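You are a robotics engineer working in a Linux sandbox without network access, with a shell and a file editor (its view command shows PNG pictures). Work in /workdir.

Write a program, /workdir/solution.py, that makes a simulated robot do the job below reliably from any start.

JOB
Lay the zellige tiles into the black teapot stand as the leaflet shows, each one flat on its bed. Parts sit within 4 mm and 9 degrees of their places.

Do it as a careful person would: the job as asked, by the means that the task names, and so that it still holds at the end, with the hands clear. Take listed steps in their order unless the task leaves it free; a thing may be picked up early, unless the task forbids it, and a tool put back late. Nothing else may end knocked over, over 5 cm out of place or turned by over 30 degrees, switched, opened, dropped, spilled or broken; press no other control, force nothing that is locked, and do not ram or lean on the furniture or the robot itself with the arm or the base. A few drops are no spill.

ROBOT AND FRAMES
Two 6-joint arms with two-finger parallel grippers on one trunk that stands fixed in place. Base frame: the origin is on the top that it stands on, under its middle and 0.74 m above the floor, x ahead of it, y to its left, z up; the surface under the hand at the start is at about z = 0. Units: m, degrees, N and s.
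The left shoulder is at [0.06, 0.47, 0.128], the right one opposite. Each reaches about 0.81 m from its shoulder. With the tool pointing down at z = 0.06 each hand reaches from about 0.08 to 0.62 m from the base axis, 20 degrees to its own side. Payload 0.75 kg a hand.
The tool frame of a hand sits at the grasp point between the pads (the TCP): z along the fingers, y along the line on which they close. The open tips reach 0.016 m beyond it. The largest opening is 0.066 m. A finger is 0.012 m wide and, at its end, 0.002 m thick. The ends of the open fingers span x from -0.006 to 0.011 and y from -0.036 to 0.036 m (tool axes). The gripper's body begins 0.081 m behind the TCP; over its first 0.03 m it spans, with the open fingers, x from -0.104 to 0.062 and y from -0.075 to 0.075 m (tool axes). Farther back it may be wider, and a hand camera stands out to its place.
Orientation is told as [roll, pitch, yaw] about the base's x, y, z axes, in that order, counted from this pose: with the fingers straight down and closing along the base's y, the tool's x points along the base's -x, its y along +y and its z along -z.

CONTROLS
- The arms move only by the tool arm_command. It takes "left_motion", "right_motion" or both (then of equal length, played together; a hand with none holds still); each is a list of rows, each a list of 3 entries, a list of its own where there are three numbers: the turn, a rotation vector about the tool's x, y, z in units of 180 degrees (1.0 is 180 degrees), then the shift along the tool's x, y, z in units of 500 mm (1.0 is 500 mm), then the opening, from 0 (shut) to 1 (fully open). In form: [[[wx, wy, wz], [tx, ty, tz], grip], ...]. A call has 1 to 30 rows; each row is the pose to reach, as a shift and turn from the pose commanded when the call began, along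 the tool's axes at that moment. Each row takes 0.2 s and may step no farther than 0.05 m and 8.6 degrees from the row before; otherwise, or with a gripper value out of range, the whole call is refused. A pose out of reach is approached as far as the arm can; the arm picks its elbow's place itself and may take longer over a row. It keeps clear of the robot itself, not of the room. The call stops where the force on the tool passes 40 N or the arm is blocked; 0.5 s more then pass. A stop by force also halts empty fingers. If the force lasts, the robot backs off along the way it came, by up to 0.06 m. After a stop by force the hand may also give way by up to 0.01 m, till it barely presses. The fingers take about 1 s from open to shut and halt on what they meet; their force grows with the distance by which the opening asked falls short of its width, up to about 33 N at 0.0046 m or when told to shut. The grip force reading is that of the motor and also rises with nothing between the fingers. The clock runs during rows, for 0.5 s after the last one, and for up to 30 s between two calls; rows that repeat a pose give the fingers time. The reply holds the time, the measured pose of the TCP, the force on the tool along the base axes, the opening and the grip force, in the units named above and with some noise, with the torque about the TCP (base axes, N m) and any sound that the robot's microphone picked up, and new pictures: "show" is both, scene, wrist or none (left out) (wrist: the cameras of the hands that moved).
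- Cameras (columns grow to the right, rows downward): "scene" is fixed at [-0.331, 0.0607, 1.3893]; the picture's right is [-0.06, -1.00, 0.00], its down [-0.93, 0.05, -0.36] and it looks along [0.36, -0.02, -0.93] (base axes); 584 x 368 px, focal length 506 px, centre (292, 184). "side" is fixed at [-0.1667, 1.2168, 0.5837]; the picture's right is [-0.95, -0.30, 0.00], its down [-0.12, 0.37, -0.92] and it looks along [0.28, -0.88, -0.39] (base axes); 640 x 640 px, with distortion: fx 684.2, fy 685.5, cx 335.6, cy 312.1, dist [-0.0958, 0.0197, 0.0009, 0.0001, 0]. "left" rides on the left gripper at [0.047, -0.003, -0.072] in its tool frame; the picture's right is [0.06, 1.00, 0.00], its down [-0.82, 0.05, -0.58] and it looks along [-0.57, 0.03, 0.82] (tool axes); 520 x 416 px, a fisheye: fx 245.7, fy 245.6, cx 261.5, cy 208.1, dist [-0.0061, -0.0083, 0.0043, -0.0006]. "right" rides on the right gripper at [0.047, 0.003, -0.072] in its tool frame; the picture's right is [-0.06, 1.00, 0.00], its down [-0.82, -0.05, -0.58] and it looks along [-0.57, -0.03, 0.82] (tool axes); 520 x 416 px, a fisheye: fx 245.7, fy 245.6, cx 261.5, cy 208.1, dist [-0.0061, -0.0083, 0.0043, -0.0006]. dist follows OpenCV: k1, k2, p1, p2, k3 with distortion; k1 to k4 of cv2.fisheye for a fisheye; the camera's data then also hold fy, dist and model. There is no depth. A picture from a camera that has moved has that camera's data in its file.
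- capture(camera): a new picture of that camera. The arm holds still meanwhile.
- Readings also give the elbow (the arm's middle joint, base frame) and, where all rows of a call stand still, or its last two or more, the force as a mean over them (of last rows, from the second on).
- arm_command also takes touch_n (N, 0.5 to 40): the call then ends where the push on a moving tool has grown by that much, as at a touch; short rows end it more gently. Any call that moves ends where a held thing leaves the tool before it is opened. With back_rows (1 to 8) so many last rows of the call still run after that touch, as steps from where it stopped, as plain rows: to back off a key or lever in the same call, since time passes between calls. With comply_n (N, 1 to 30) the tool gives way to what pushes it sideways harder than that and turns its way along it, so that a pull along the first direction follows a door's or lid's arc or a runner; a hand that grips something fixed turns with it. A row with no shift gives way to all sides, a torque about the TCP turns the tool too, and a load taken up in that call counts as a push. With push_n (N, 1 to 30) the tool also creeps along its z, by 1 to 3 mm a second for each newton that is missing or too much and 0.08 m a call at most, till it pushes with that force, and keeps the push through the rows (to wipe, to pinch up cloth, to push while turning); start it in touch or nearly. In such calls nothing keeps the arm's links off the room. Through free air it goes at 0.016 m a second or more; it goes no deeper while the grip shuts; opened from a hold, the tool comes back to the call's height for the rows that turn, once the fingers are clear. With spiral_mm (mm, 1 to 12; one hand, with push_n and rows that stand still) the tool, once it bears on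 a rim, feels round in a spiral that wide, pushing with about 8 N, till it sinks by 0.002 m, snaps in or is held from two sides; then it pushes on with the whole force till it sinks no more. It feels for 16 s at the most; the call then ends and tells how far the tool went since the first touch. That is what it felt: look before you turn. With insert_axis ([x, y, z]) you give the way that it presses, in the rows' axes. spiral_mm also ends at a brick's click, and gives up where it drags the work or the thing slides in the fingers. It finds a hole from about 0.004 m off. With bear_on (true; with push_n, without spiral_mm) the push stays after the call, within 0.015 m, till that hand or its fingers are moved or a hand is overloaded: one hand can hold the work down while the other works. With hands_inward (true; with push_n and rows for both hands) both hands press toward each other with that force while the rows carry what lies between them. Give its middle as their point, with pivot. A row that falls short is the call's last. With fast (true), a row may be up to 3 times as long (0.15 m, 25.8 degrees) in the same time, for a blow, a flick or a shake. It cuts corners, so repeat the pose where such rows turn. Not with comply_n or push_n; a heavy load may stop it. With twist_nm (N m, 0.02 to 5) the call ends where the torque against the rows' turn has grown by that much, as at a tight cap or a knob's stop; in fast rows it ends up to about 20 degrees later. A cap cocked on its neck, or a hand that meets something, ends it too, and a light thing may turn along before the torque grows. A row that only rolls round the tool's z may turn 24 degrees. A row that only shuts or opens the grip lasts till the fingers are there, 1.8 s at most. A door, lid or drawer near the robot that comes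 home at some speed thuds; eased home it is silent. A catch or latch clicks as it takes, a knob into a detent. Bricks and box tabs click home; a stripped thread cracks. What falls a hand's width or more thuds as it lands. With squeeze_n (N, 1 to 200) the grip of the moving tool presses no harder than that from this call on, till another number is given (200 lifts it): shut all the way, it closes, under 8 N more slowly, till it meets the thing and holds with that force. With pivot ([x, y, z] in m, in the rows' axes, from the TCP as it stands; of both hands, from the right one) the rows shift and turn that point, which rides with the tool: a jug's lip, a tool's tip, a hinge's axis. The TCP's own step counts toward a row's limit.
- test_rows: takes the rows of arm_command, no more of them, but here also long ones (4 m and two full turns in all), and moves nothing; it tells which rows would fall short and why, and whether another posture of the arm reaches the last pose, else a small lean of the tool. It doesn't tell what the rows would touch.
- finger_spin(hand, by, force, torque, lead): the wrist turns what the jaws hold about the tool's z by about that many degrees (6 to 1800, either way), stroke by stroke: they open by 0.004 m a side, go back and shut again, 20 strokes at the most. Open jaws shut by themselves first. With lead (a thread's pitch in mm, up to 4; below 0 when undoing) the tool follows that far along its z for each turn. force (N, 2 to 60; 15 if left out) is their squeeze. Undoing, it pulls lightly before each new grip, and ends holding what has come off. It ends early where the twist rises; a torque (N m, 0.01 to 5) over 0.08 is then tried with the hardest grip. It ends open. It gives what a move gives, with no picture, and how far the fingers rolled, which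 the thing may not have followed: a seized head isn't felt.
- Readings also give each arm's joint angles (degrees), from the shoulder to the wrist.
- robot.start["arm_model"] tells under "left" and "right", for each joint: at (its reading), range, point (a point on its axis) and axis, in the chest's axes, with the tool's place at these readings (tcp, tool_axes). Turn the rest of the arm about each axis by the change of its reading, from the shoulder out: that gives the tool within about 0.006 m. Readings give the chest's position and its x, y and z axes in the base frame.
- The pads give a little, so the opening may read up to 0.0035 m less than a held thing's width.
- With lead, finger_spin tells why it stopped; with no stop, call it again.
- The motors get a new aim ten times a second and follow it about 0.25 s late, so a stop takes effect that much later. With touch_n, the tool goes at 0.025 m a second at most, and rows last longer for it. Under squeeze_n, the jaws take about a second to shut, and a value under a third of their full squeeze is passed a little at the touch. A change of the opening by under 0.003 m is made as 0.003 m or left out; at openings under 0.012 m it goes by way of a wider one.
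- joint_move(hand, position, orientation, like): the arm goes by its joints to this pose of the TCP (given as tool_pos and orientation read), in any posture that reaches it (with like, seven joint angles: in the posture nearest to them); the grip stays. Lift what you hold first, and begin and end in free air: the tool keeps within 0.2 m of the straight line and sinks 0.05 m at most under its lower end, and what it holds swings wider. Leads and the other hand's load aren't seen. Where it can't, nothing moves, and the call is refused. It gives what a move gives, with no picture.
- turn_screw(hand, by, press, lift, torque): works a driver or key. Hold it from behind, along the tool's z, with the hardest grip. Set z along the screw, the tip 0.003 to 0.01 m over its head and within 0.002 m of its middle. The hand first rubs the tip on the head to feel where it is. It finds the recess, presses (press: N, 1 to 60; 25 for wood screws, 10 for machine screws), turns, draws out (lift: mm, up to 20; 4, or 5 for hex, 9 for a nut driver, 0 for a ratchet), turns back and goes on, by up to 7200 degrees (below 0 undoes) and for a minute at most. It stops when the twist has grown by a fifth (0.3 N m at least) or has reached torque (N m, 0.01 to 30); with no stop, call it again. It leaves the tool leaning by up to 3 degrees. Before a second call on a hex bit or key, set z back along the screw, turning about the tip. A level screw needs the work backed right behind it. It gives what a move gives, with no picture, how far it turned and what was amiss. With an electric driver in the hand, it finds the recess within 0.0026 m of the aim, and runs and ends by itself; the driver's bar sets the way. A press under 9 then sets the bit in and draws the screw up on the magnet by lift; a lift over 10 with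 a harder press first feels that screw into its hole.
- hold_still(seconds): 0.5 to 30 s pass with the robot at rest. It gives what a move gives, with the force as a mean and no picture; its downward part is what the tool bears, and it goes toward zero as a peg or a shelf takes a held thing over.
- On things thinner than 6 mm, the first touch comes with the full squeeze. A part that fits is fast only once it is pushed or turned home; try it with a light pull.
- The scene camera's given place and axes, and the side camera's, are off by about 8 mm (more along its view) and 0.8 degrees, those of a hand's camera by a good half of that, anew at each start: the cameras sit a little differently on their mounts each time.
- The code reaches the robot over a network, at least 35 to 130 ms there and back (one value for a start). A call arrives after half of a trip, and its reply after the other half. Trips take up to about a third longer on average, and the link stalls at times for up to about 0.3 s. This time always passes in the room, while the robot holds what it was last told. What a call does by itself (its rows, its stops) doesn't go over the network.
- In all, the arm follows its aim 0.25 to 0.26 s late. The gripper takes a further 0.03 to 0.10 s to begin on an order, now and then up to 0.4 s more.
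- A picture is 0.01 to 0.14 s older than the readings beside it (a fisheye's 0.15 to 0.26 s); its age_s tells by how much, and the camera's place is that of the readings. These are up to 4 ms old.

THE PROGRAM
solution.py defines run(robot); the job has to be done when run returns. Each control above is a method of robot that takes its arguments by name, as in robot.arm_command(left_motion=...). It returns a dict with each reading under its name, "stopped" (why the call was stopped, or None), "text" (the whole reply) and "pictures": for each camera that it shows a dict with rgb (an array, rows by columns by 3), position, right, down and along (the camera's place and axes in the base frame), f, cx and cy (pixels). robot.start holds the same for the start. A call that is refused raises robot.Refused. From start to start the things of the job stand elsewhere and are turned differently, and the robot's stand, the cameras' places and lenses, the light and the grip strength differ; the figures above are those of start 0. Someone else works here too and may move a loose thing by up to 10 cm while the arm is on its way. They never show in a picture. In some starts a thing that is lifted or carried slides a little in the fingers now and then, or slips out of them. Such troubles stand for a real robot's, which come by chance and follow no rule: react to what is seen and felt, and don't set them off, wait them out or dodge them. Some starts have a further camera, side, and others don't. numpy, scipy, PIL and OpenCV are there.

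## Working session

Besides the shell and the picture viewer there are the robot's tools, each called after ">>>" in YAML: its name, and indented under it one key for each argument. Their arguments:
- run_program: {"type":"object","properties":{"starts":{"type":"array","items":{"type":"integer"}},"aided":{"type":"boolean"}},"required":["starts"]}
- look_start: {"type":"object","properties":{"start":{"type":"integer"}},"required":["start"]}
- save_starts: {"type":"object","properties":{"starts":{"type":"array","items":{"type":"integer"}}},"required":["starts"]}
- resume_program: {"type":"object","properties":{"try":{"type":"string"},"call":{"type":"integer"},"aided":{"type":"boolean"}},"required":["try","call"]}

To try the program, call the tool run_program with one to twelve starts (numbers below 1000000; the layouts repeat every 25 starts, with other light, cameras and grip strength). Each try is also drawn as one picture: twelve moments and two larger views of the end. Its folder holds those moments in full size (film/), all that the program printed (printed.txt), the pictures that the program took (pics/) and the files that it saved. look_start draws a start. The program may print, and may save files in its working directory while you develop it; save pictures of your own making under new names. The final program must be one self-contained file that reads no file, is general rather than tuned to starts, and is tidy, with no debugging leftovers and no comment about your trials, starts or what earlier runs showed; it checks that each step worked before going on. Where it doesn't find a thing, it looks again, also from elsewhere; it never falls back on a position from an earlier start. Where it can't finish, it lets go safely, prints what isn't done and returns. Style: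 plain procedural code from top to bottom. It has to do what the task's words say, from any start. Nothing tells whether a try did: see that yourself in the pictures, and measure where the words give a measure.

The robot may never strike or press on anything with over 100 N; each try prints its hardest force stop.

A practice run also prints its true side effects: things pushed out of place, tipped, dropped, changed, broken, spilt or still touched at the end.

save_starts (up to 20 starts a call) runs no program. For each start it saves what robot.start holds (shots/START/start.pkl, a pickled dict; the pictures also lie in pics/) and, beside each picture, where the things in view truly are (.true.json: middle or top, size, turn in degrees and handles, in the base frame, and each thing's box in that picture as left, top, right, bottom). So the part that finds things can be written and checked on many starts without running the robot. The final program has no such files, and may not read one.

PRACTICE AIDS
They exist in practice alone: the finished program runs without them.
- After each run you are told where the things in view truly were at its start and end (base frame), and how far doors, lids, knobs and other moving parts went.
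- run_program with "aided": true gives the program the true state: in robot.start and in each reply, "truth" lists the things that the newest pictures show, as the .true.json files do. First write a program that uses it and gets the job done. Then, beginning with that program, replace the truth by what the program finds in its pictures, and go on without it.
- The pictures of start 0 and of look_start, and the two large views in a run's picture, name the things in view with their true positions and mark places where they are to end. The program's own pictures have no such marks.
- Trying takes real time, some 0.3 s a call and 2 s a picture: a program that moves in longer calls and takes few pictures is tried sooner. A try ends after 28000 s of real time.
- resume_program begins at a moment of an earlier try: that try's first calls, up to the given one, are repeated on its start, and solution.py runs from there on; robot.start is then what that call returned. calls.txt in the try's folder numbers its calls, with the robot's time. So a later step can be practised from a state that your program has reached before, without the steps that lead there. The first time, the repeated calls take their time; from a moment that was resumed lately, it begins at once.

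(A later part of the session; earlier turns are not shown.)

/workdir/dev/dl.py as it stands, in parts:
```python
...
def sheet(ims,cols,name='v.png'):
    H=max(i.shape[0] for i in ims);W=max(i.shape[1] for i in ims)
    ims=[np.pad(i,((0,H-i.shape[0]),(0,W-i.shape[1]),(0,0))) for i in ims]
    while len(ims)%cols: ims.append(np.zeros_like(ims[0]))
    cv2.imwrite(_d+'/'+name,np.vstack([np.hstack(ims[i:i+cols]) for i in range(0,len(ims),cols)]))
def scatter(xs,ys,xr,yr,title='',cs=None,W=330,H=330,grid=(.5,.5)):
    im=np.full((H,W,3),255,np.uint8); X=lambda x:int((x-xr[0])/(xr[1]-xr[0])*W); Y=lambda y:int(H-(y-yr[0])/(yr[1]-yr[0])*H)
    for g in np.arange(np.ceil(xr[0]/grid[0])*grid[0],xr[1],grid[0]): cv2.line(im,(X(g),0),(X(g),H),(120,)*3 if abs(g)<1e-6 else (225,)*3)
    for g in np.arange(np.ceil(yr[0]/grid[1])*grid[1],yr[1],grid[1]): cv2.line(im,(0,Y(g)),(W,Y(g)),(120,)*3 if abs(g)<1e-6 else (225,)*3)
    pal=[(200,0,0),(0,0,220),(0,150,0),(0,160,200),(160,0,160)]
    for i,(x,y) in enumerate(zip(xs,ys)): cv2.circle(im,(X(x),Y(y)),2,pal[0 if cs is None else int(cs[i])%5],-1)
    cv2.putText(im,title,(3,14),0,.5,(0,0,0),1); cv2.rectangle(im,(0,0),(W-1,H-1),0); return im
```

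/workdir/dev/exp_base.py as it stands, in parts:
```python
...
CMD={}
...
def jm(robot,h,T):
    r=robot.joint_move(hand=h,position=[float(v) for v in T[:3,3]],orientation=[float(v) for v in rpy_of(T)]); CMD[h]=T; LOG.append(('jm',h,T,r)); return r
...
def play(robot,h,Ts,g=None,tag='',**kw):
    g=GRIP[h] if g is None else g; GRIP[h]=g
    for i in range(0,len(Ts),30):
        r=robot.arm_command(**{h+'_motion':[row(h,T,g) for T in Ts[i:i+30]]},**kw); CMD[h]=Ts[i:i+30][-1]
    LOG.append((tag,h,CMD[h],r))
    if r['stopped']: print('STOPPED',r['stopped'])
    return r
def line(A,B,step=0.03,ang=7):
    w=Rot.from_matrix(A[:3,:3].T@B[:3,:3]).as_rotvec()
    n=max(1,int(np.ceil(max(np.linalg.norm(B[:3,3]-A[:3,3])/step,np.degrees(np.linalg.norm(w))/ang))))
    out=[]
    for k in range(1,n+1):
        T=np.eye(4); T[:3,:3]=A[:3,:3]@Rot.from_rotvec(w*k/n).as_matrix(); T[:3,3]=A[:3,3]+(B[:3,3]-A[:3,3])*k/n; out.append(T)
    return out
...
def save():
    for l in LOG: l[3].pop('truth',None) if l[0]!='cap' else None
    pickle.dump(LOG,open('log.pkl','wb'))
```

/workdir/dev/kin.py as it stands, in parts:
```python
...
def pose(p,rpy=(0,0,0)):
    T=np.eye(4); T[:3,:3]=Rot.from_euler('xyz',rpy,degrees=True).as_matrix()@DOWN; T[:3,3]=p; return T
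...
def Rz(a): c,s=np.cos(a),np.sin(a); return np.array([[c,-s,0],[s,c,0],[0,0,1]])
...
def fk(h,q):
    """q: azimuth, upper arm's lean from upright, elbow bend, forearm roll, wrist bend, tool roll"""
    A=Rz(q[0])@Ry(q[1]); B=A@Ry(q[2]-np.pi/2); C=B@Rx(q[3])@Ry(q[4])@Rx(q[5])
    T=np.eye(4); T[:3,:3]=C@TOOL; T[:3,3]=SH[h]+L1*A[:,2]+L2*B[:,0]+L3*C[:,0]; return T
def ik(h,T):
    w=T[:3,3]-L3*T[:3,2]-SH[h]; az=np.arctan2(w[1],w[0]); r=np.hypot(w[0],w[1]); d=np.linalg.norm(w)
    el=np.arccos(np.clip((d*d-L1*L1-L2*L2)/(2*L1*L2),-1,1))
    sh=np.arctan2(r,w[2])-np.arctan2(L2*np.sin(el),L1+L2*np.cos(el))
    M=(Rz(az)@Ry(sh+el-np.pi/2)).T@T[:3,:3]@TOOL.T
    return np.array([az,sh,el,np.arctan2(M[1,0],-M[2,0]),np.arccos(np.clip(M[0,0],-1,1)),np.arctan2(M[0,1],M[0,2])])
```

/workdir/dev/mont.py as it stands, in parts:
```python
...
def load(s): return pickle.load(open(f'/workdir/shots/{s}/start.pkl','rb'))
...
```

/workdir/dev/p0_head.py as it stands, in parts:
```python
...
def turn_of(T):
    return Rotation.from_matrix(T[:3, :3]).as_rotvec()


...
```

```bash
cd /workdir/dev; cat > an7.py <<'EOF'
from dl import *
ims=[]
for s in (3,4):
  L=pickle.load(open(f'../runs/008_start{s}/log.pkl','rb'))
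  for h in ('right','left'):
    R=[(tag,kin.ik(h,T)/DEG,kin.ik(h,kin.pose(r[h+'_tool_pos'],r[h+'_orientation']))/DEG,r[h+'_joint angles']) for tag,hh,T,r in L if hh==h and tag!='jm'][:221]
    qc=np.array([x[1] for x in R]); qr=np.array([x[2] for x in R])
    u=qc[1:]-qr[:-1]; d=qr[1:]-qr[:-1]; dc=qc[1:]-qc[:-1]; e=qr[1:]-qc[1:]
    for j in (3,4):
        y=e[1:,j]
        for nm,X in (('u',u[1:]),('dc',dc[1:]),('u,dc',np.c_[u[1:],dc[1:]]),('u,d',np.c_[u[1:],np.delete(d[1:],j,1)]),('u,dc,d',np.c_[u[1:],dc[1:],np.delete(d[1:],j,1)])):
            X=np.c_[X,np.ones(len(X))]; c=np.linalg.lstsq(X,y,rcond=None)[0]; print(s,h,j,nm,'%.3f -> %.3f'%(y.std(),(y-X@c).std()),c)
    ims.append(scatter(np.arange(len(e)),e[:,4],(0,220),(-1,1),f'{s}{h} e4',W=990,grid=(10,.5)))
    ims.append(scatter(np.arange(len(e)),e[:,3],(0,220),(-1,1),f'{s}{h} e3',W=990,grid=(10,.5)))
sheet(ims,2)
EOF
python an7.py
```

```text
3 right 3 u 0.116 -> 0.088 [-0.01 -0.02 -0.01 -0.25  0.01 -0.   -0.01]
3 right 3 dc 0.116 -> 0.089 [-0.03 -0.    0.01 -0.22  0.01 -0.01  0.03]
3 right 3 u,dc 0.116 -> 0.085 [ 0.11 -0.05 -0.05 -0.11  0.01  0.02 -0.12  0.03  0.04 -0.13 -0.   -0.02 -0.06]
3 right 3 u,d 0.116 -> 0.082 [ 0.16 -0.03 -0.01 -0.24  0.06  0.06 -0.27  0.01 -0.02 -0.09 -0.11 -0.02]
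3 right 3 u,dc,d 0.116 -> 0.079 [ 0.31 -0.05 -0.01 -0.08  0.07  0.07 -0.13  0.02  0.01 -0.14 -0.01 -0.02 -0.29  0.01 -0.03 -0.1  -0.09 -0.05]
3 right 4 u 0.214 -> 0.190 [ 0.05 -0.07 -0.08  0.1  -0.32 -0.04 -0.17]
3 right 4 dc 0.214 -> 0.198 [ 0.05 -0.06 -0.13  0.03 -0.15 -0.01 -0.05]
3 right 4 u,dc 0.214 -> 0.183 [ 0.12 -0.03  0.02  0.37 -0.35 -0.02 -0.05 -0.05 -0.13 -0.25  0.06  0.   -0.05]
3 right 4 u,d 0.214 -> 0.152 [ 0.2  -0.08  0.25  0.31 -0.28  0.01 -0.22  0.04 -0.68 -0.3  -0.02  0.05]
3 right 4 u,dc,d 0.214 -> 0.143 [ 0.37 -0.05  0.42  0.54 -0.22  0.09 -0.1  -0.03 -0.18 -0.2  -0.06 -0.05 -0.31  0.02 -0.7  -0.33 -0.03  0.18]
3 left 3 u 0.127 -> 0.110 [ 0.    0.02  0.   -0.22  0.03  0.    0.05]
3 left 3 dc 0.127 -> 0.110 [ 0.02  0.01 -0.01 -0.19 -0.02 -0.    0.03]
3 left 3 u,dc 0.127 -> 0.107 [-0.05  0.05  0.03 -0.12  0.08  0.    0.06 -0.03 -0.04 -0.09 -0.06  0.    0.1 ]
3 left 3 u,d 0.127 -> 0.101 [ 0.14  0.06  0.01 -0.22 -0.    0.11 -0.25 -0.12  0.    0.05 -0.23  0.08]
3 left 3 u,dc,d 0.127 -> 0.099 [ 0.07  0.08  0.02 -0.13  0.03  0.12  0.06 -0.02 -0.02 -0.09 -0.05 -0.01 -0.22 -0.13  0.01  0.07 -0.22  0.12]
3 left 4 u 0.168 -> 0.149 [-0.02 -0.03 -0.04 -0.02 -0.34  0.03  0.04]
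3 left 4 dc 0.168 -> 0.160 [ 0.   -0.03 -0.07  0.   -0.18 -0.    0.13]
3 left 4 u,dc 0.168 -> 0.144 [-0.01  0.01  0.01 -0.13 -0.46  0.02 -0.01 -0.05 -0.07  0.1   0.14  0.01  0.09]
3 left 4 u,d 0.168 -> 0.129 [-0.14 -0.14  0.13 -0.09 -0.32  0.11  0.23  0.23 -0.55  0.09 -0.2   0.  ]
3 left 4 u,dc,d 0.168 -> 0.125 [-0.18 -0.12  0.17 -0.27 -0.39  0.14  0.02 -0.02 -0.06  0.16  0.09 -0.02  0.27  0.23 -0.53  0.11 -0.21  0.03]
4 right 3 u 0.123 -> 0.088 [ 0.   -0.02  0.04 -0.27  0.06 -0.03 -0.02]
4 right 3 dc 0.123 -> 0.093 [-0.02 -0.01  0.03 -0.23  0.04 -0.02 -0.02]
4 right 3 u,dc 0.123 -> 0.086 [ 0.06 -0.03  0.04 -0.22  0.07 -0.07 -0.06  0.01  0.   -0.05 -0.01  0.04 -0.03]
4 right 3 u,d 0.123 -> 0.083 [ 0.07 -0.03 -0.   -0.26  0.04  0.1  -0.13  0.02  0.07  0.02 -0.23 -0.05]
4 right 3 u,dc,d 0.123 -> 0.081 [ 0.17 -0.04 -0.01 -0.23  0.05  0.08 -0.08  0.01  0.01 -0.03 -0.    0.02 -0.18  0.03  0.07  0.02 -0.23 -0.07]
4 right 4 u 0.197 -> 0.185 [ 0.03 -0.03 -0.05 -0.03 -0.23  0.03 -0.08]
4 right 4 dc 0.197 -> 0.186 [ 0.02 -0.02 -0.07 -0.06 -0.17  0.03 -0.02]
4 right 4 u,dc 0.197 -> 0.183 [ 0.01 -0.04  0.04  0.11 -0.12  0.04  0.02  0.01 -0.1  -0.14 -0.09 -0.01 -0.05]
4 right 4 u,d 0.197 -> 0.153 [ 0.11 -0.01  0.29 -0.04 -0.22  0.08 -0.28 -0.02 -0.69  0.08 -0.12  0.13]
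4 right 4 u,dc,d 0.197 -> 0.150 [ 0.12  0.    0.43 -0.01 -0.12  0.09 -0.02 -0.   -0.13 -0.03 -0.08  0.   -0.26 -0.03 -0.7   0.07 -0.14  0.2 ]
4 left 3 u 0.136 -> 0.097 [-0.01 -0.01  0.01 -0.32 -0.   -0.02 -0.  ]
4 left 3 dc 0.136 -> 0.097 [-0.02 -0.   -0.   -0.29  0.   -0.02  0.01]
4 left 3 u,dc 0.136 -> 0.094 [ 0.   -0.03  0.04 -0.15 -0.   -0.03 -0.01  0.02 -0.03 -0.17  0.    0.01 -0.01]
4 left 3 u,d 0.136 -> 0.089 [ 0.09  0.02  0.05 -0.32  0.07  0.14 -0.17 -0.08 -0.11 -0.07 -0.3   0.06]
4 left 3 u,dc,d 0.136 -> 0.086 [ 0.09  0.01  0.08 -0.17  0.1   0.14  0.01  0.01 -0.04 -0.14 -0.02 -0.02 -0.18 -0.07 -0.1  -0.08 -0.28  0.07]
4 left 4 u 0.161 -> 0.137 [-0.02 -0.03 -0.05  0.   -0.33  0.04 -0.01]
4 left 4 dc 0.161 -> 0.136 [ 0.01 -0.03 -0.04 -0.01 -0.29  0.02  0.07]
4 left 4 u,dc 0.161 -> 0.132 [-0.12  0.01 -0.05  0.06 -0.19  0.06  0.09 -0.05 -0.01 -0.06 -0.16 -0.02  0.04]
4 left 4 u,d 0.161 -> 0.119 [-0.08 -0.14  0.13  0.09 -0.34 -0.01  0.13  0.26 -0.47 -0.13  0.06 -0.02]
4 left 4 u,dc,d 0.161 -> 0.116 [-0.13 -0.1   0.17  0.14 -0.23  0.02  0.04 -0.03 -0.05 -0.04 -0.12 -0.02  0.14  0.24 -0.45 -0.15  0.02  0.04]
```

```bash
cd /workdir; cat > dev/e5.py <<'EOF'
def run(robot):
    h='right'
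    B=pose([0.30,-0.04,0.09]); r=jm(robot,h,B); q0=ik(h,B); A=fk(h,q0-np.radians([1.5,3,-2.5,1.5,1.5,2])); rad=np.array([np.cos(q0[0]),np.sin(q0[0]),0])
    def trial(T,tag,n=1):
        play(robot,h,[A],tag='A'); play(robot,h,[T]*n,tag=tag)
    for k in range(12): trial(B,'rep')
    for k in range(12): trial(B,'rep5',5)
    for k in range(30):
        T=B.copy(); T[:3,3]+=rad*0.0002*k; trial(T,'rad',3)
    for k in range(30):
        T=B.copy(); T[:3,:3]=Rot.from_rotvec(np.cross([0,0,1],rad)*np.radians(0.07*k)).as_matrix()@B[:3,:3]; trial(T,'pit',3)
    for k in range(1,31):
        T=CMD[h].copy(); T[:3,3]-=rad*0.0003; play(robot,h,[T],tag='inw')
    for k in range(1,31):
        T=CMD[h].copy(); T[:3,3]+=np.cross([0,0,1],rad)*0.0003; play(robot,h,[T],tag='tan')
    save()
EOF
cat dev/kin.py dev/exp_base.py dev/e5.py > solution.py
```

```text
(no output)
```

>>> run_program:
  starts: [3]

```text
start 3: the program ran to its end; ended at 211 s after 229 calls; force stops 0; side effects: none; picture: runs/009_start3/film.png
truly, at the start (base frame, m): teapot stand middle [0.33, 0.022, 0.013], turned -159.0 degrees; star tile middle [0.134, -0.244, 0.008], turned -1.0 degrees; petal tile middle [0.097, 0.136, 0.008], turned 89.0 degrees; diamond tile middle [0.395, 0.253, 0.008], turned 109.0 degrees; diamond tile middle [0.369, 0.421, 0.008], turned -130.0 degrees; petal tile middle [0.457, 0.256, 0.008], turned -156.0 degrees; diamond tile middle [0.443, -0.306, 0.008], turned 67.0 degrees; diamond tile middle [0.152, -0.083, 0.008], turned -15.0 degrees; diamond tile middle [0.231, 0.22, 0.008], turned 94.0 degrees; petal tile middle [0.186, -0.165, 0.008], turned -176.0 degrees; diamond tile middle [0.374, 0.495, 0.008], turned -122.0 degrees; petal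 tile middle [0.265, 0.35, 0.008], turned 81.0 degrees; diamond tile middle [0.446, -0.149, 0.008], turned 19.0 degrees; diamond tile middle [0.403, -0.475, 0.008], turned 144.0 degrees; petal tile middle [0.52, -0.206, 0.008], turned 40.0 degrees; petal tile middle [0.219, -0.286, 0.008], turned 36.0 degrees
truly, at the end (base frame, m): teapot stand middle [0.33, 0.022, 0.013], turned -159.0 degrees; star tile middle [0.134, -0.244, 0.008], turned -1.0 degrees; petal tile middle [0.097, 0.136, 0.008], turned 89.0 degrees; diamond tile middle [0.395, 0.253, 0.008], turned 109.0 degrees; diamond tile middle [0.369, 0.421, 0.008], turned -130.0 degrees; petal tile middle [0.457, 0.256, 0.008], turned -156.0 degrees; diamond tile middle [0.443, -0.306, 0.008], turned 67.0 degrees; diamond tile middle [0.152, -0.083, 0.008], turned -15.0 degrees; diamond tile middle [0.231, 0.22, 0.008], turned 94.0 degrees; petal tile middle [0.186, -0.165, 0.008], turned -176.0 degrees; diamond tile middle [0.374, 0.495, 0.008], turned -122.0 degrees; petal tile middle [0.265, 0.35, 0.008], turned 81.0 degrees; diamond tile middle [0.446, -0.149, 0.008], turned 19.0 degrees; diamond tile middle [0.403, -0.475, 0.008], turned 144.0 degrees; petal tile middle [0.52, -0.206, 0.008], turned 40.0 degrees; petal tile middle [0.219, -0.286, 0.008], turned 36.0 degrees
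```

```bash
cd /workdir/dev; cat > an4.py <<'EOF'
from dl import *
L=pickle.load(open('../runs/009_start3/log.pkl','rb'))
h='right'; q0=kin.ik(h,L[0][2]); az=q0[0]; B=kin.Rz(az)
for tag,_,T,r in L:
    if tag=='A': continue
    R=kin.pose(r[h+'_tool_pos'],r[h+'_orientation']); 
    print(tag,((R[:3,3]-T[:3,3])@B*1000).round(1),kin.ik(h,R)/DEG-kin.ik(h,T)/DEG)
EOF
python an4.py
```

```text
jm [-1.  -0.1 -4. ] [ 0.04  0.44  0.04 -0.12  0.14 -0.23]
rep [-4.2 -2.1 -9.4] [-0.24  0.52  0.98 -0.02 -0.25 -0.54]
rep [ -4.7  -2.2 -10.3] [-0.21  0.58  1.05 -0.13 -0.21 -0.48]
rep [-5.4 -1.9 -9.2] [-0.06  0.29  1.33 -0.39 -0.34 -0.17]
rep [-5.1 -1.  -8.3] [-0.09  0.35  1.06 -0.07 -0.06 -0.18]
rep [-4.5 -1.5 -9.2] [-0.18  0.4   1.15  0.03 -0.38 -0.4 ]
rep [-4.3 -0.8 -8.4] [ 0.1   0.44  0.92 -0.47 -0.13  0.01]
rep [-4.6 -1.9 -9.8] [-0.1   0.52  1.06 -0.3  -0.25 -0.23]
rep [-4.2 -0.7 -8.2] [-0.09  0.56  0.68  0.01  0.15 -0.5 ]
rep [-4.9 -1.5 -7.2] [-0.03  0.37  0.8  -0.35  0.24 -0.35]
rep [-5.4 -1.3 -8.9] [-0.14  0.26  1.33 -0.02 -0.33 -0.54]
rep [-5.5 -2.4 -8.3] [-0.22  0.22  1.28 -0.16 -0.2  -0.28]
rep [-5.3 -3.1 -9.5] [-0.37  0.25  1.46  0.03 -0.54 -0.58]
rep5 [ -5.4  -0.8 -10.3] [ 0.    0.32  1.49 -0.24 -0.57 -0.04]
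rep5 [-5.1 -0.5 -9.1] [ 0.09  0.35  1.22 -0.38 -0.28  0.18]
rep5 [-5.7  0.8 -9.6] [ 0.16  0.25  1.48 -0.15 -0.44  0.09]
rep5 [-4.  -0.3 -8.3] [-0.05  0.44  0.89  0.03 -0.17 -0.16]
rep5 [-3.7 -0.5 -9.6] [-0.07  0.56  0.95  0.03 -0.34 -0.28]
rep5 [-3.1 -1.3 -8.5] [-0.06  0.79  0.35 -0.21  0.24 -0.22]
rep5 [-3.8 -2.1 -8.6] [-0.28  0.58  0.71  0.07  0.   -0.4 ]
rep5 [-4.4 -0.2 -9.8] [ 0.1   0.56  1.   -0.29 -0.22  0.07]
rep5 [-5.3 -0.3 -9.2] [-0.05  0.38  1.18  0.02 -0.17 -0.46]
rep5 [-5.8 -2.  -9.6] [-0.11  0.27  1.45 -0.3  -0.39 -0.34]
rep5 [-5.2 -3.1 -9.3] [-0.36  0.31  1.32 -0.03 -0.38 -0.56]
rep5 [-5.6 -1.2 -9.4] [-0.01  0.19  1.54 -0.34 -0.54 -0.13]
rad [-4.4 -1.3 -8.8] [-0.    0.46  0.96 -0.39 -0.14 -0.21]
rad [-4.7 -0.7 -9.1] [-0.02  0.58  0.82 -0.16  0.11  0.02]
rad [-5.4 -1.3 -9.6] [-0.2   0.42  1.2   0.11 -0.18 -0.23]
rad [-4.9 -1.5 -8.8] [-0.11  0.53  0.86 -0.17  0.13 -0.18]
rad [-4.3 -1.4 -9.2] [ 0.01  0.57  0.85 -0.43 -0.06  0.01]
rad [-3.6 -1.9 -7.7] [-0.14  0.64  0.44 -0.21  0.3  -0.3 ]
rad [-3.  -1.7 -8.6] [-0.25  0.69  0.53  0.12 -0.   -0.38]
rad [-4.1 -1.9 -9.3] [-0.15  0.71  0.64 -0.17  0.17 -0.22]
rad [ -5.   -1.7 -10.5] [-0.17  0.31  1.55 -0.06 -0.74 -0.46]
rad [-3.8 -1.6 -9.5] [-0.16  0.67  0.75 -0.07 -0.07 -0.25]
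rad [-3.3 -1.8 -9.6] [-0.09  0.76  0.61 -0.3  -0.04 -0.12]
rad [-4.4 -1.6 -8.9] [-0.21  0.48  0.95  0.07 -0.12 -0.24]
rad [ -4.3  -1.2 -10.1] [-0.14  0.63  0.92  0.01 -0.17 -0.55]
rad [ -4.7  -0.4 -10.4] [ 0.02  0.49  1.22 -0.15 -0.42 -0.05]
rad [-4.4 -1.1 -9.8] [-0.05  0.57  0.97 -0.21 -0.16 -0.11]
rad [ -4.1  -2.5 -10.4] [-0.33  0.55  1.12  0.11 -0.45 -0.67]
rad [ -4.3  -0.1 -10.3] [ 0.05  0.57  1.07 -0.16 -0.34 -0.22]
rad [ -4.5   0.2 -10.2] [ 0.21  0.47  1.22 -0.47 -0.46  0.02]
rad [ -4.7  -1.2 -11.3] [-0.13  0.51  1.36 -0.02 -0.62 -0.33]
rad [ -4.3  -1.2 -11.2] [-0.04  0.58  1.23 -0.25 -0.56 -0.18]
rad [ -4.5  -0.5 -10.2] [-0.02  0.45  1.25 -0.1  -0.49 -0.1 ]
rad [-3.6  0.7 -9.7] [ 0.05  0.69  0.74  0.07 -0.13 -0.17]
rad [-3.4 -1.3 -8.9] [-0.16  0.59  0.75  0.03 -0.17 -0.47]
rad [-5.  -0.7 -9.8] [-0.02  0.38  1.28 -0.16 -0.37 -0.09]
rad [-5.9 -1.1 -9.3] [-0.15  0.18  1.53  0.07 -0.41 -0.28]
rad [ -4.9   0.6 -10.8] [ 0.05  0.47  1.33  0.07 -0.5  -0.38]
rad [-4.7 -0.7 -9.9] [ 0.03  0.49  1.13 -0.3  -0.28 -0.2 ]
rad [ -3.9  -1.  -10.3] [-0.09  0.51  1.16 -0.06 -0.55 -0.28]
rad [ -5.1   0.5 -10.4] [ 0.07  0.53  1.15 -0.03 -0.2  -0.13]
rad [ -5.9   0.4 -11.4] [ 0.18  0.37  1.62 -0.34 -0.57  0.06]
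pit [-4.5 -0.5 -9.6] [-0.03  0.36  1.28 -0.06 -0.53 -0.32]
pit [-4.1 -0.2 -8.8] [ 0.03  0.48  0.93 -0.15 -0.19  0.06]
pit [-4.3  0.  -8.1] [ 0.07  0.52  0.72 -0.16  0.13  0.  ]
pit [-4.8  2.2 -9.8] [ 0.23  0.47  1.14  0.07 -0.3   0.  ]
pit [-4.4  0.4 -9.5] [-0.03  0.6   0.87  0.19 -0.04 -0.29]
pit [ -4.9  -0.7 -10.7] [ 0.06  0.47  1.32 -0.36 -0.51 -0.15]
pit [ -3.2  -0.9 -10. ] [-0.04  0.9   0.46 -0.14  0.1  -0.22]
pit [-4.  -1.  -7.7] [ 0.01  0.48  0.71 -0.32  0.09 -0.22]
pit [-4.1 -1.7 -8.9] [-0.08  0.58  0.78 -0.29 -0.01 -0.43]
pit [-3.6 -1.1 -9.4] [-0.11  0.82  0.47 -0.06  0.22 -0.11]
pit [-4.   0.3 -9.1] [ 0.06  0.69  0.64 -0.06  0.11 -0.04]
pit [-3.9 -0.9 -9.1] [-0.06  0.72  0.59 -0.11  0.15 -0.15]
pit [-4.8  0.9 -9. ] [ 0.16  0.37  1.17 -0.15 -0.28 -0.12]
pit [-5.4  0.1 -9.4] [ 0.11  0.5   1.03 -0.26  0.06 -0.15]
pit [-5.6  1.2 -8.9] [ 0.15  0.23  1.38 -0.02 -0.31 -0.06]
pit [-4.4  1.1 -9.1] [ 0.25  0.5   0.97 -0.29 -0.16  0.09]
pit [ -4.4   0.5 -10. ] [ 0.07  0.6   0.98 -0.03 -0.19 -0.05]
pit [-6.1  1.1 -9.4] [ 0.16  0.23  1.49 -0.08 -0.31 -0.15]
pit [-6.6  1.  -8.9] [ 0.15  0.04  1.7  -0.07 -0.42  0.04]
pit [ -5.9   0.  -10.3] [ 0.01  0.42  1.35 -0.   -0.23 -0.12]
pit [-6.4 -0.1 -9.8] [-0.04  0.02  1.92  0.06 -0.79 -0.17]
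pit [-6.1 -1.2 -9.3] [-0.13  0.12  1.65 -0.04 -0.51 -0.14]
pit [-4.8 -1.3 -9.8] [-0.15  0.46  1.17 -0.01 -0.31 -0.37]
pit [-3.7 -1.8 -8.8] [-0.24  0.62  0.7   0.07 -0.02 -0.49]
pit [-3.9 -1.9 -9.7] [-0.16  0.74  0.69 -0.17  0.02 -0.36]
pit [-3.7 -0.7 -8.5] [ 0.    0.71  0.49 -0.21  0.26 -0.19]
pit [ -5.2  -0.1 -10.1] [-0.02  0.28  1.55  0.04 -0.64 -0.16]
pit [-5.3 -1.4 -9.2] [-0.15  0.23  1.46 -0.02 -0.48 -0.28]
pit [-5.5  0.5 -8.7] [ 0.13  0.36  1.14 -0.2  -0.02  0.14]
pit [-5.6  0.2 -9.6] [ 0.13  0.4   1.25 -0.25 -0.15  0.04]
inw [-5.2  0.2 -9.6] [ 0.12  0.49  1.09 -0.25 -0.09  0.03]
inw [-4.6  0.2 -9.5] [ 0.11  0.55  0.97 -0.21 -0.11  0.01]
inw [-4.3  0.2 -9.6] [ 0.14  0.58  0.93 -0.29 -0.16  0.07]
inw [-3.9  0.3 -9.6] [ 0.15  0.66  0.79 -0.29 -0.1   0.07]
inw [-3.6  0.3 -9.6] [ 0.15  0.73  0.69 -0.29 -0.05  0.07]
inw [-3.3  0.3 -9.6] [ 0.15  0.79  0.58 -0.29 -0.01  0.07]
inw [-2.4  0.2 -9.8] [ 0.13  0.92  0.39 -0.24 -0.04  0.04]
inw [-1.8  0.3 -9.9] [ 0.11  0.99  0.29 -0.19 -0.1   0.02]
inw [ -1.6   0.3 -10. ] [ 0.11  1.04  0.23 -0.19 -0.08  0.01]
inw [ -2.4   0.3 -11.5] [ 0.15  1.07  0.48 -0.29 -0.19  0.08]
inw [ -3.    0.5 -12.9] [ 0.16  1.12  0.68 -0.25 -0.3   0.07]
inw [ -2.8   0.4 -12.9] [ 0.15  1.16  0.61 -0.25 -0.27  0.07]
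inw [ -2.6   0.5 -12.9] [ 0.16  1.21  0.52 -0.25 -0.24  0.08]
inw [ -2.4   0.5 -13. ] [ 0.16  1.26  0.45 -0.25 -0.22  0.07]
inw [ -2.3   0.5 -13.1] [ 0.14  1.38  0.27 -0.21 -0.03  0.04]
inw [ -2.1   0.4 -13.1] [ 0.13  1.43  0.2  -0.21  0.    0.04]
inw [ -2.3   0.3 -13.2] [ 0.15  1.45  0.19 -0.26  0.08  0.06]
inw [ -2.3   0.4 -14.4] [ 0.16  1.52  0.3  -0.26 -0.11  0.07]
inw [ -2.4   0.3 -15. ] [ 0.13  1.63  0.24 -0.23 -0.02  0.03]
inw [ -2.9   0.4 -15.7] [ 0.16  1.62  0.4  -0.27 -0.08  0.07]
inw [ -2.6   0.4 -15.6] [ 0.16  1.68  0.29 -0.27 -0.02  0.07]
inw [ -2.4   0.4 -15.6] [ 0.15  1.72  0.21 -0.27  0.01  0.06]
inw [ -2.8   0.2 -16.1] [ 0.12  1.77  0.24 -0.24  0.07  0.01]
inw [ -2.7   0.2 -16. ] [ 0.12  1.79  0.18 -0.24  0.11  0.02]
inw [ -2.4   0.2 -15.9] [ 0.12  1.85  0.06 -0.24  0.16  0.02]
inw [ -2.    0.1 -16.1] [ 0.09  1.87  0.07 -0.19  0.05 -0.02]
inw [ -2.9   0.3 -17.4] [ 0.13  1.82  0.41 -0.24 -0.16  0.03]
inw [ -2.8   0.2 -17.3] [ 0.12  1.84  0.36 -0.24 -0.13  0.01]
inw [ -2.5   0.2 -17.3] [ 0.12  1.9   0.26 -0.24 -0.08  0.01]
inw [ -3.1   0.2 -17. ] [ 0.14  1.82  0.35 -0.29 -0.    0.05]
tan [ -3.2  -0.1 -16.9] [ 0.08  1.73  0.47 -0.24 -0.13 -0.02]
tan [ -3.3  -0.5 -16.9] [ 0.04  1.72  0.5  -0.24 -0.14 -0.06]
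tan [ -3.4  -0.7 -16.8] [ 0.02  1.7   0.51 -0.24 -0.13 -0.09]
tan [ -3.5  -1.  -16.7] [-0.03  1.68  0.53 -0.24 -0.13 -0.13]
tan [ -3.5  -1.3 -16.7] [-0.06  1.68  0.53 -0.24 -0.13 -0.16]
tan [ -3.5  -1.6 -16.6] [-0.09  1.66  0.54 -0.24 -0.12 -0.19]
tan [ -4.1  -2.  -16.6] [-0.13  1.54  0.75 -0.25 -0.21 -0.23]
tan [ -3.9  -2.2 -16.6] [-0.16  1.57  0.69 -0.25 -0.18 -0.26]
tan [ -3.9  -2.5 -16.5] [-0.19  1.57  0.68 -0.25 -0.17 -0.29]
tan [ -4.1  -2.7 -16.4] [-0.22  1.53  0.72 -0.25 -0.17 -0.32]
tan [ -4.2  -3.  -16.3] [-0.26  1.5   0.75 -0.24 -0.17 -0.26]
tan [ -4.3  -3.2 -16.2] [-0.28  1.48  0.76 -0.24 -0.17 -0.28]
tan [ -4.5  -3.4 -16.6] [-0.3   1.47  0.87 -0.24 -0.26 -0.3 ]
tan [ -4.5  -2.7 -16.4] [-0.22  1.46  0.85 -0.24 -0.22 -0.22]
tan [ -4.5  -3.  -16.3] [-0.25  1.45  0.84 -0.24 -0.21 -0.25]
tan [ -4.7  -3.2 -16.6] [-0.28  1.41  0.96 -0.24 -0.29 -0.28]
tan [ -4.8  -3.4 -16.6] [-0.3   1.4   0.98 -0.24 -0.3  -0.3 ]
tan [ -4.8  -3.  -16.5] [-0.26  1.39  0.98 -0.23 -0.29 -0.26]
tan [ -4.7  -3.3 -16.4] [-0.29  1.4   0.94 -0.24 -0.26 -0.29]
tan [ -4.9  -3.  -16.4] [-0.26  1.36  1.01 -0.23 -0.29 -0.26]
tan [ -5.   -3.2 -16.3] [-0.28  1.34  1.02 -0.23 -0.28 -0.29]
tan [ -5.   -3.5 -16.2] [-0.32  1.34  1.01 -0.23 -0.27 -0.32]
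tan [ -5.   -3.7 -16.1] [-0.34  1.32  1.02 -0.23 -0.26 -0.35]
tan [ -5.   -3.2 -16. ] [-0.28  1.32  1.   -0.23 -0.24 -0.29]
tan [ -5.   -3.5 -15.9] [-0.32  1.31  0.99 -0.23 -0.23 -0.32]
tan [ -4.7  -2.9 -16.2] [-0.23  1.29  1.09 -0.26 -0.43 -0.22]
tan [ -4.8  -3.1 -16.1] [-0.25  1.27  1.1  -0.26 -0.42 -0.24]
tan [ -4.8  -2.6 -16.1] [-0.19  1.27  1.09 -0.26 -0.42 -0.19]
tan [ -4.8  -2.7 -16. ] [-0.2   1.27  1.09 -0.26 -0.41 -0.19]
tan [ -4.8  -3.  -15.9] [-0.24  1.26  1.08 -0.26 -0.39 -0.23]
```

```bash
cd /workdir; cat > dev/e6.py <<'EOF'
def run(robot):
    h='right'
    styles=[(8,1),(8,4),(8,12),(8,28),(2,1),(2,7),(0.5,1),(1,1)]
    for rep in range(5):
        r=jm(robot,h,pose([0.29,-0.08,0.23])); T=CMD[h].copy(); T[2,3]-=0.02; play(robot,h,line(CMD[h],T,0.004),tag='pre')
        for d,n in styles*3:
            A=CMD[h]; Ts=[]
            for k in range(1,n+1):
                T=A.copy(); T[2,3]-=d*0.001*k/n; Ts.append(T)
            play(robot,h,Ts,tag='z%g/%d'%(d,n))
    for d,n in [(0.2,1),(1,1),(1,10),(5,1),(5,25)]:
        for rep in range(10):
            A=CMD[h]; Ts=[]
            for k in range(1,n+1):
                T=A.copy(); T[:3,:3]=Rz(np.radians(d*k/n))@A[:3,:3]; Ts.append(T)
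            play(robot,h,Ts,tag='r%g/%d'%(d,n))
    save()
EOF
cat dev/kin.py dev/exp_base.py dev/e6.py > solution.py
```

```text
(no output)
```

>>> run_program:
  starts: [3]

```text
start 3: the program ran to its end; ended at 351 s after 180 calls; force stops 0; side effects: none; picture: runs/010_start3/film.png
truly, at the start (base frame, m): teapot stand middle [0.33, 0.022, 0.013], turned -159.0 degrees; star tile middle [0.134, -0.244, 0.008], turned -1.0 degrees; petal tile middle [0.097, 0.136, 0.008], turned 89.0 degrees; diamond tile middle [0.395, 0.253, 0.008], turned 109.0 degrees; diamond tile middle [0.369, 0.421, 0.008], turned -130.0 degrees; petal tile middle [0.457, 0.256, 0.008], turned -156.0 degrees; diamond tile middle [0.443, -0.306, 0.008], turned 67.0 degrees; diamond tile middle [0.152, -0.083, 0.008], turned -15.0 degrees; diamond tile middle [0.231, 0.22, 0.008], turned 94.0 degrees; petal tile middle [0.186, -0.165, 0.008], turned -176.0 degrees; diamond tile middle [0.374, 0.495, 0.008], turned -122.0 degrees; petal tile middle [0.265, 0.35, 0.008], turned 81.0 degrees; diamond tile middle [0.446, -0.149, 0.008], turned 19.0 degrees; diamond tile middle [0.403, -0.475, 0.008], turned 144.0 degrees; petal tile middle [0.52, -0.206, 0.008], turned 40.0 degrees; petal tile middle [0.219, -0.286, 0.008], turned 36.0 degrees
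truly, at the end (base frame, m): teapot stand middle [0.33, 0.022, 0.013], turned -159.0 degrees; star tile middle [0.134, -0.244, 0.008], turned -1.0 degrees; petal tile middle [0.097, 0.136, 0.008], turned 89.0 degrees; diamond tile middle [0.395, 0.253, 0.008], turned 109.0 degrees; diamond tile middle [0.369, 0.421, 0.008], turned -130.0 degrees; petal tile middle [0.457, 0.256, 0.008], turned -156.0 degrees; diamond tile middle [0.443, -0.306, 0.008], turned 67.0 degrees; diamond tile middle [0.152, -0.083, 0.008], turned -15.0 degrees; diamond tile middle [0.231, 0.22, 0.008], turned 94.0 degrees; petal tile middle [0.186, -0.165, 0.008], turned -176.0 degrees; diamond tile middle [0.374, 0.495, 0.008], turned -122.0 degrees; petal tile middle [0.265, 0.35, 0.008], turned 81.0 degrees; diamond tile middle [0.446, -0.149, 0.008], turned 19.0 degrees; diamond tile middle [0.403, -0.475, 0.008], turned 144.0 degrees; petal tile middle [0.52, -0.206, 0.008], turned 40.0 degrees; petal tile middle [0.219, -0.286, 0.008], turned 36.0 degrees
```

```bash
cd /workdir/dev; cat > an4.py <<'EOF'
from dl import *
L=pickle.load(open('../runs/010_start3/log.pkl','rb'))
h='right'; q0=kin.ik(h,L[0][2]); az=q0[0]; B=kin.Rz(az); S={}; prev=None
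for tag,_,T,r in L:
    R=kin.pose(r[h+'_tool_pos'],r[h+'_orientation']); e=np.r_[(R[:3,3]-T[:3,3])@B*1000,turn_of(R@inv(T))@B/DEG]
    if prev is not None: S.setdefault(tag,[]).append(e-prev)
    prev=e
for k,v in S.items(): print(k.ljust(8),len(v),'mean',np.mean(v,0),'std',np.std(v,0))
for k in ('r0.2/1','r1/1','r5/25','z8/28'): print(k);print(np.array(S[k]))
EOF
python an4.py
```

```text
pre      5 mean [ 1.1  -0.05  3.32 -0.01 -0.38 -0.03] std [1.25 0.15 1.75 0.04 0.19 0.04]
z8/1     15 mean [-0.21  0.01  0.84  0.02 -0.12 -0.  ] std [0.46 0.14 0.94 0.03 0.13 0.  ]
z8/4     15 mean [-0.49 -0.02  0.43 -0.01 -0.03 -0.01] std [0.49 0.14 0.93 0.03 0.11 0.02]
z8/12    15 mean [-0.16 -0.    0.79 -0.   -0.12 -0.01] std [0.58 0.15 0.85 0.04 0.08 0.02]
z8/28    15 mean [-0.27  0.    0.97  0.   -0.11 -0.  ] std [0.35 0.16 1.05 0.03 0.13 0.  ]
z2/1     15 mean [ 0.01  0.02  0.14  0.01 -0.05 -0.  ] std [0.44 0.11 0.55 0.04 0.06 0.  ]
z2/7     15 mean [-0.13 -0.04 -0.06 -0.01  0.01 -0.  ] std [0.52 0.19 0.9  0.05 0.11 0.  ]
z0.5/1   15 mean [-0.03 -0.02  0.05 -0.    0.01  0.  ] std [0.12 0.09 0.36 0.03 0.06 0.  ]
z1/1     15 mean [ 0.15  0.04  0.39  0.   -0.02 -0.  ] std [0.43 0.14 0.56 0.04 0.12 0.  ]
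jm       4 mean [  1.76  -0.03 -14.7   -0.02   1.76  -0.03] std [0.34 0.17 0.32 0.04 0.05 0.05]
r0.2/1   10 mean [-0.07  0.02 -0.28  0.    0.03 -0.04] std [0.28 0.21 0.43 0.1  0.07 0.2 ]
r1/1     10 mean [-0.04  0.06 -0.07  0.03  0.02  0.01] std [0.2  0.4  0.1  0.17 0.07 0.23]
r1/10    10 mean [-0.01  0.01 -0.15 -0.01  0.   -0.  ] std [0.86 0.41 0.2  0.17 0.24 0.22]
r5/1     10 mean [-0.03 -0.03 -0.03 -0.01  0.    0.01] std [0.5  0.41 0.08 0.14 0.17 0.16]
r5/25    10 mean [-0.03 -0.07 -0.06 -0.01  0.01 -0.02] std [0.37 0.43 0.08 0.12 0.13 0.18]
r0.2/1
[[-0.09 -0.05 -0.1  -0.   -0.   -0.2 ]
 [-0.31 -0.07 -1.5   0.03  0.14  0.  ]
 [-0.27  0.07 -0.5  -0.05  0.09 -0.2 ]
 [ 0.    0.   -0.1  -0.05  0.09 -0.2 ]
 [ 0.43  0.25 -0.2   0.19 -0.12  0.1 ]
 [-0.02 -0.36 -0.1  -0.09 -0.05 -0.1 ]
 [ 0.32 -0.16 -0.1  -0.14  0.03  0.4 ]
 [-0.09 -0.05 -0.1  -0.   -0.   -0.2 ]
 [-0.05  0.09 -0.1  -0.   -0.   -0.2 ]
 [-0.61  0.45  0.    0.16  0.11  0.2 ]]
r1/1
[[-0.53  0.5  -0.3   0.23  0.16  0.  ]
 [ 0.03 -0.45 -0.1  -0.16  0.03  0.2 ]
 [-0.05  0.09 -0.1   0.04 -0.08 -0.3 ]
 [ 0.32 -0.16  0.1  -0.16  0.02  0.1 ]
 [ 0.    0.58  0.    0.2   0.04  0.1 ]
 [-0.07 -0.27 -0.1  -0.08  0.08 -0.3 ]
 [-0.11 -0.41  0.   -0.1  -0.06 -0.  ]
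 [ 0.    0.58  0.    0.19  0.05  0.3 ]
 [-0.07 -0.27 -0.1  -0.16  0.01 -0.3 ]
 [ 0.02  0.36 -0.1   0.26 -0.01  0.3 ]]
r5/25
[[-0.74 -0.9  -0.1  -0.19  0.29 -0.4 ]
 [ 0.51 -0.28  0.   -0.06 -0.2   0.  ]
 [-0.15  0.26 -0.2   0.1  -0.01  0.3 ]
 [ 0.39 -0.47  0.   -0.15 -0.14 -0.1 ]
 [-0.44  0.55  0.    0.14  0.16 -0.1 ]
 [ 0.22 -0.57  0.   -0.12 -0.01 -0.1 ]
 [ 0.31  0.07 -0.1  -0.04 -0.09  0.1 ]
 [-0.02  0.22 -0.2   0.03 -0.   -0.  ]
 [-0.15  0.26  0.    0.16  0.04  0.2 ]
 [-0.19  0.12  0.    0.02  0.04 -0.1 ]]
z8/28
[[-0.67 -0.05  0.7  -0.03 -0.14 -0.  ]
 [ 0.14 -0.04  1.2   0.02 -0.22 -0.  ]
 [-0.36  0.02  0.    0.    0.    0.  ]
 [-0.12 -0.19  2.6   0.02 -0.22 -0.  ]
 [-0.12 -0.19  2.1   0.02 -0.22 -0.  ]
 [-0.12 -0.19  0.4   0.    0.    0.  ]
 [-0.1   0.17  1.8  -0.04 -0.14 -0.  ]
 [-0.19  0.12  1.3  -0.07 -0.27 -0.  ]
 [-0.65  0.31 -1.1   0.04  0.14  0.  ]
 [-0.21 -0.24  2.3   0.02 -0.22 -0.  ]
 [ 0.14 -0.04  2.2   0.02 -0.22 -0.  ]
 [ 0.09  0.05  0.    0.    0.    0.  ]
 [-1.17  0.01 -0.3   0.09  0.05  0.  ]
 [-0.15  0.26  1.    0.02 -0.22 -0.  ]
 [-0.58  0.    0.4   0.    0.    0.  ]]
```

```bash
cd /workdir; ls shots/3 shots/3/pics; cat dev/m.py; python dev/m.py dev/v.png 3 1.0 $(ls shots/*/pics/*side.png | head -6); python dev/m.py dev/v2.png 4 0.85 $(for i in $(seq 0 19); do ls shots/$i/pics/*scene.png; done)
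```

```text
shots/3:
pics
start.pkl

shots/3/pics:
000_left.json
000_left.png
000_left.true.json
000_right.json
000_right.png
000_right.true.json
000_scene.json
000_scene.png
000_scene.true.json
000_side.json
000_side.png
000_side.true.json
import sys,cv2,numpy as np
# usage: m.py out cols scale files...
out,cols,sc=sys.argv[1],int(sys.argv[2]),float(sys.argv[3])
ims=[]
for f in sys.argv[4:]:
    im=cv2.imread(f); im=cv2.resize(im,None,fx=sc,fy=sc,interpolation=cv2.INTER_CUBIC if sc>1 else cv2.INTER_AREA)
    cv2.putText(im,f.split('/')[-1],(3,14),0,0.5,(0,255,255),1); ims.append(im)
H=max(i.shape[0] for i in ims);W=max(i.shape[1] for i in ims)
ims=[np.pad(i,((0,H-i.shape[0]),(0,W-i.shape[1]),(0,0))) for i in ims]
while len(ims)%cols: ims.append(np.zeros_like(ims[0]))
cv2.imwrite(out,np.vstack([np.hstack(ims[i:i+cols]) for i in range(0,len(ims),cols)]))
```

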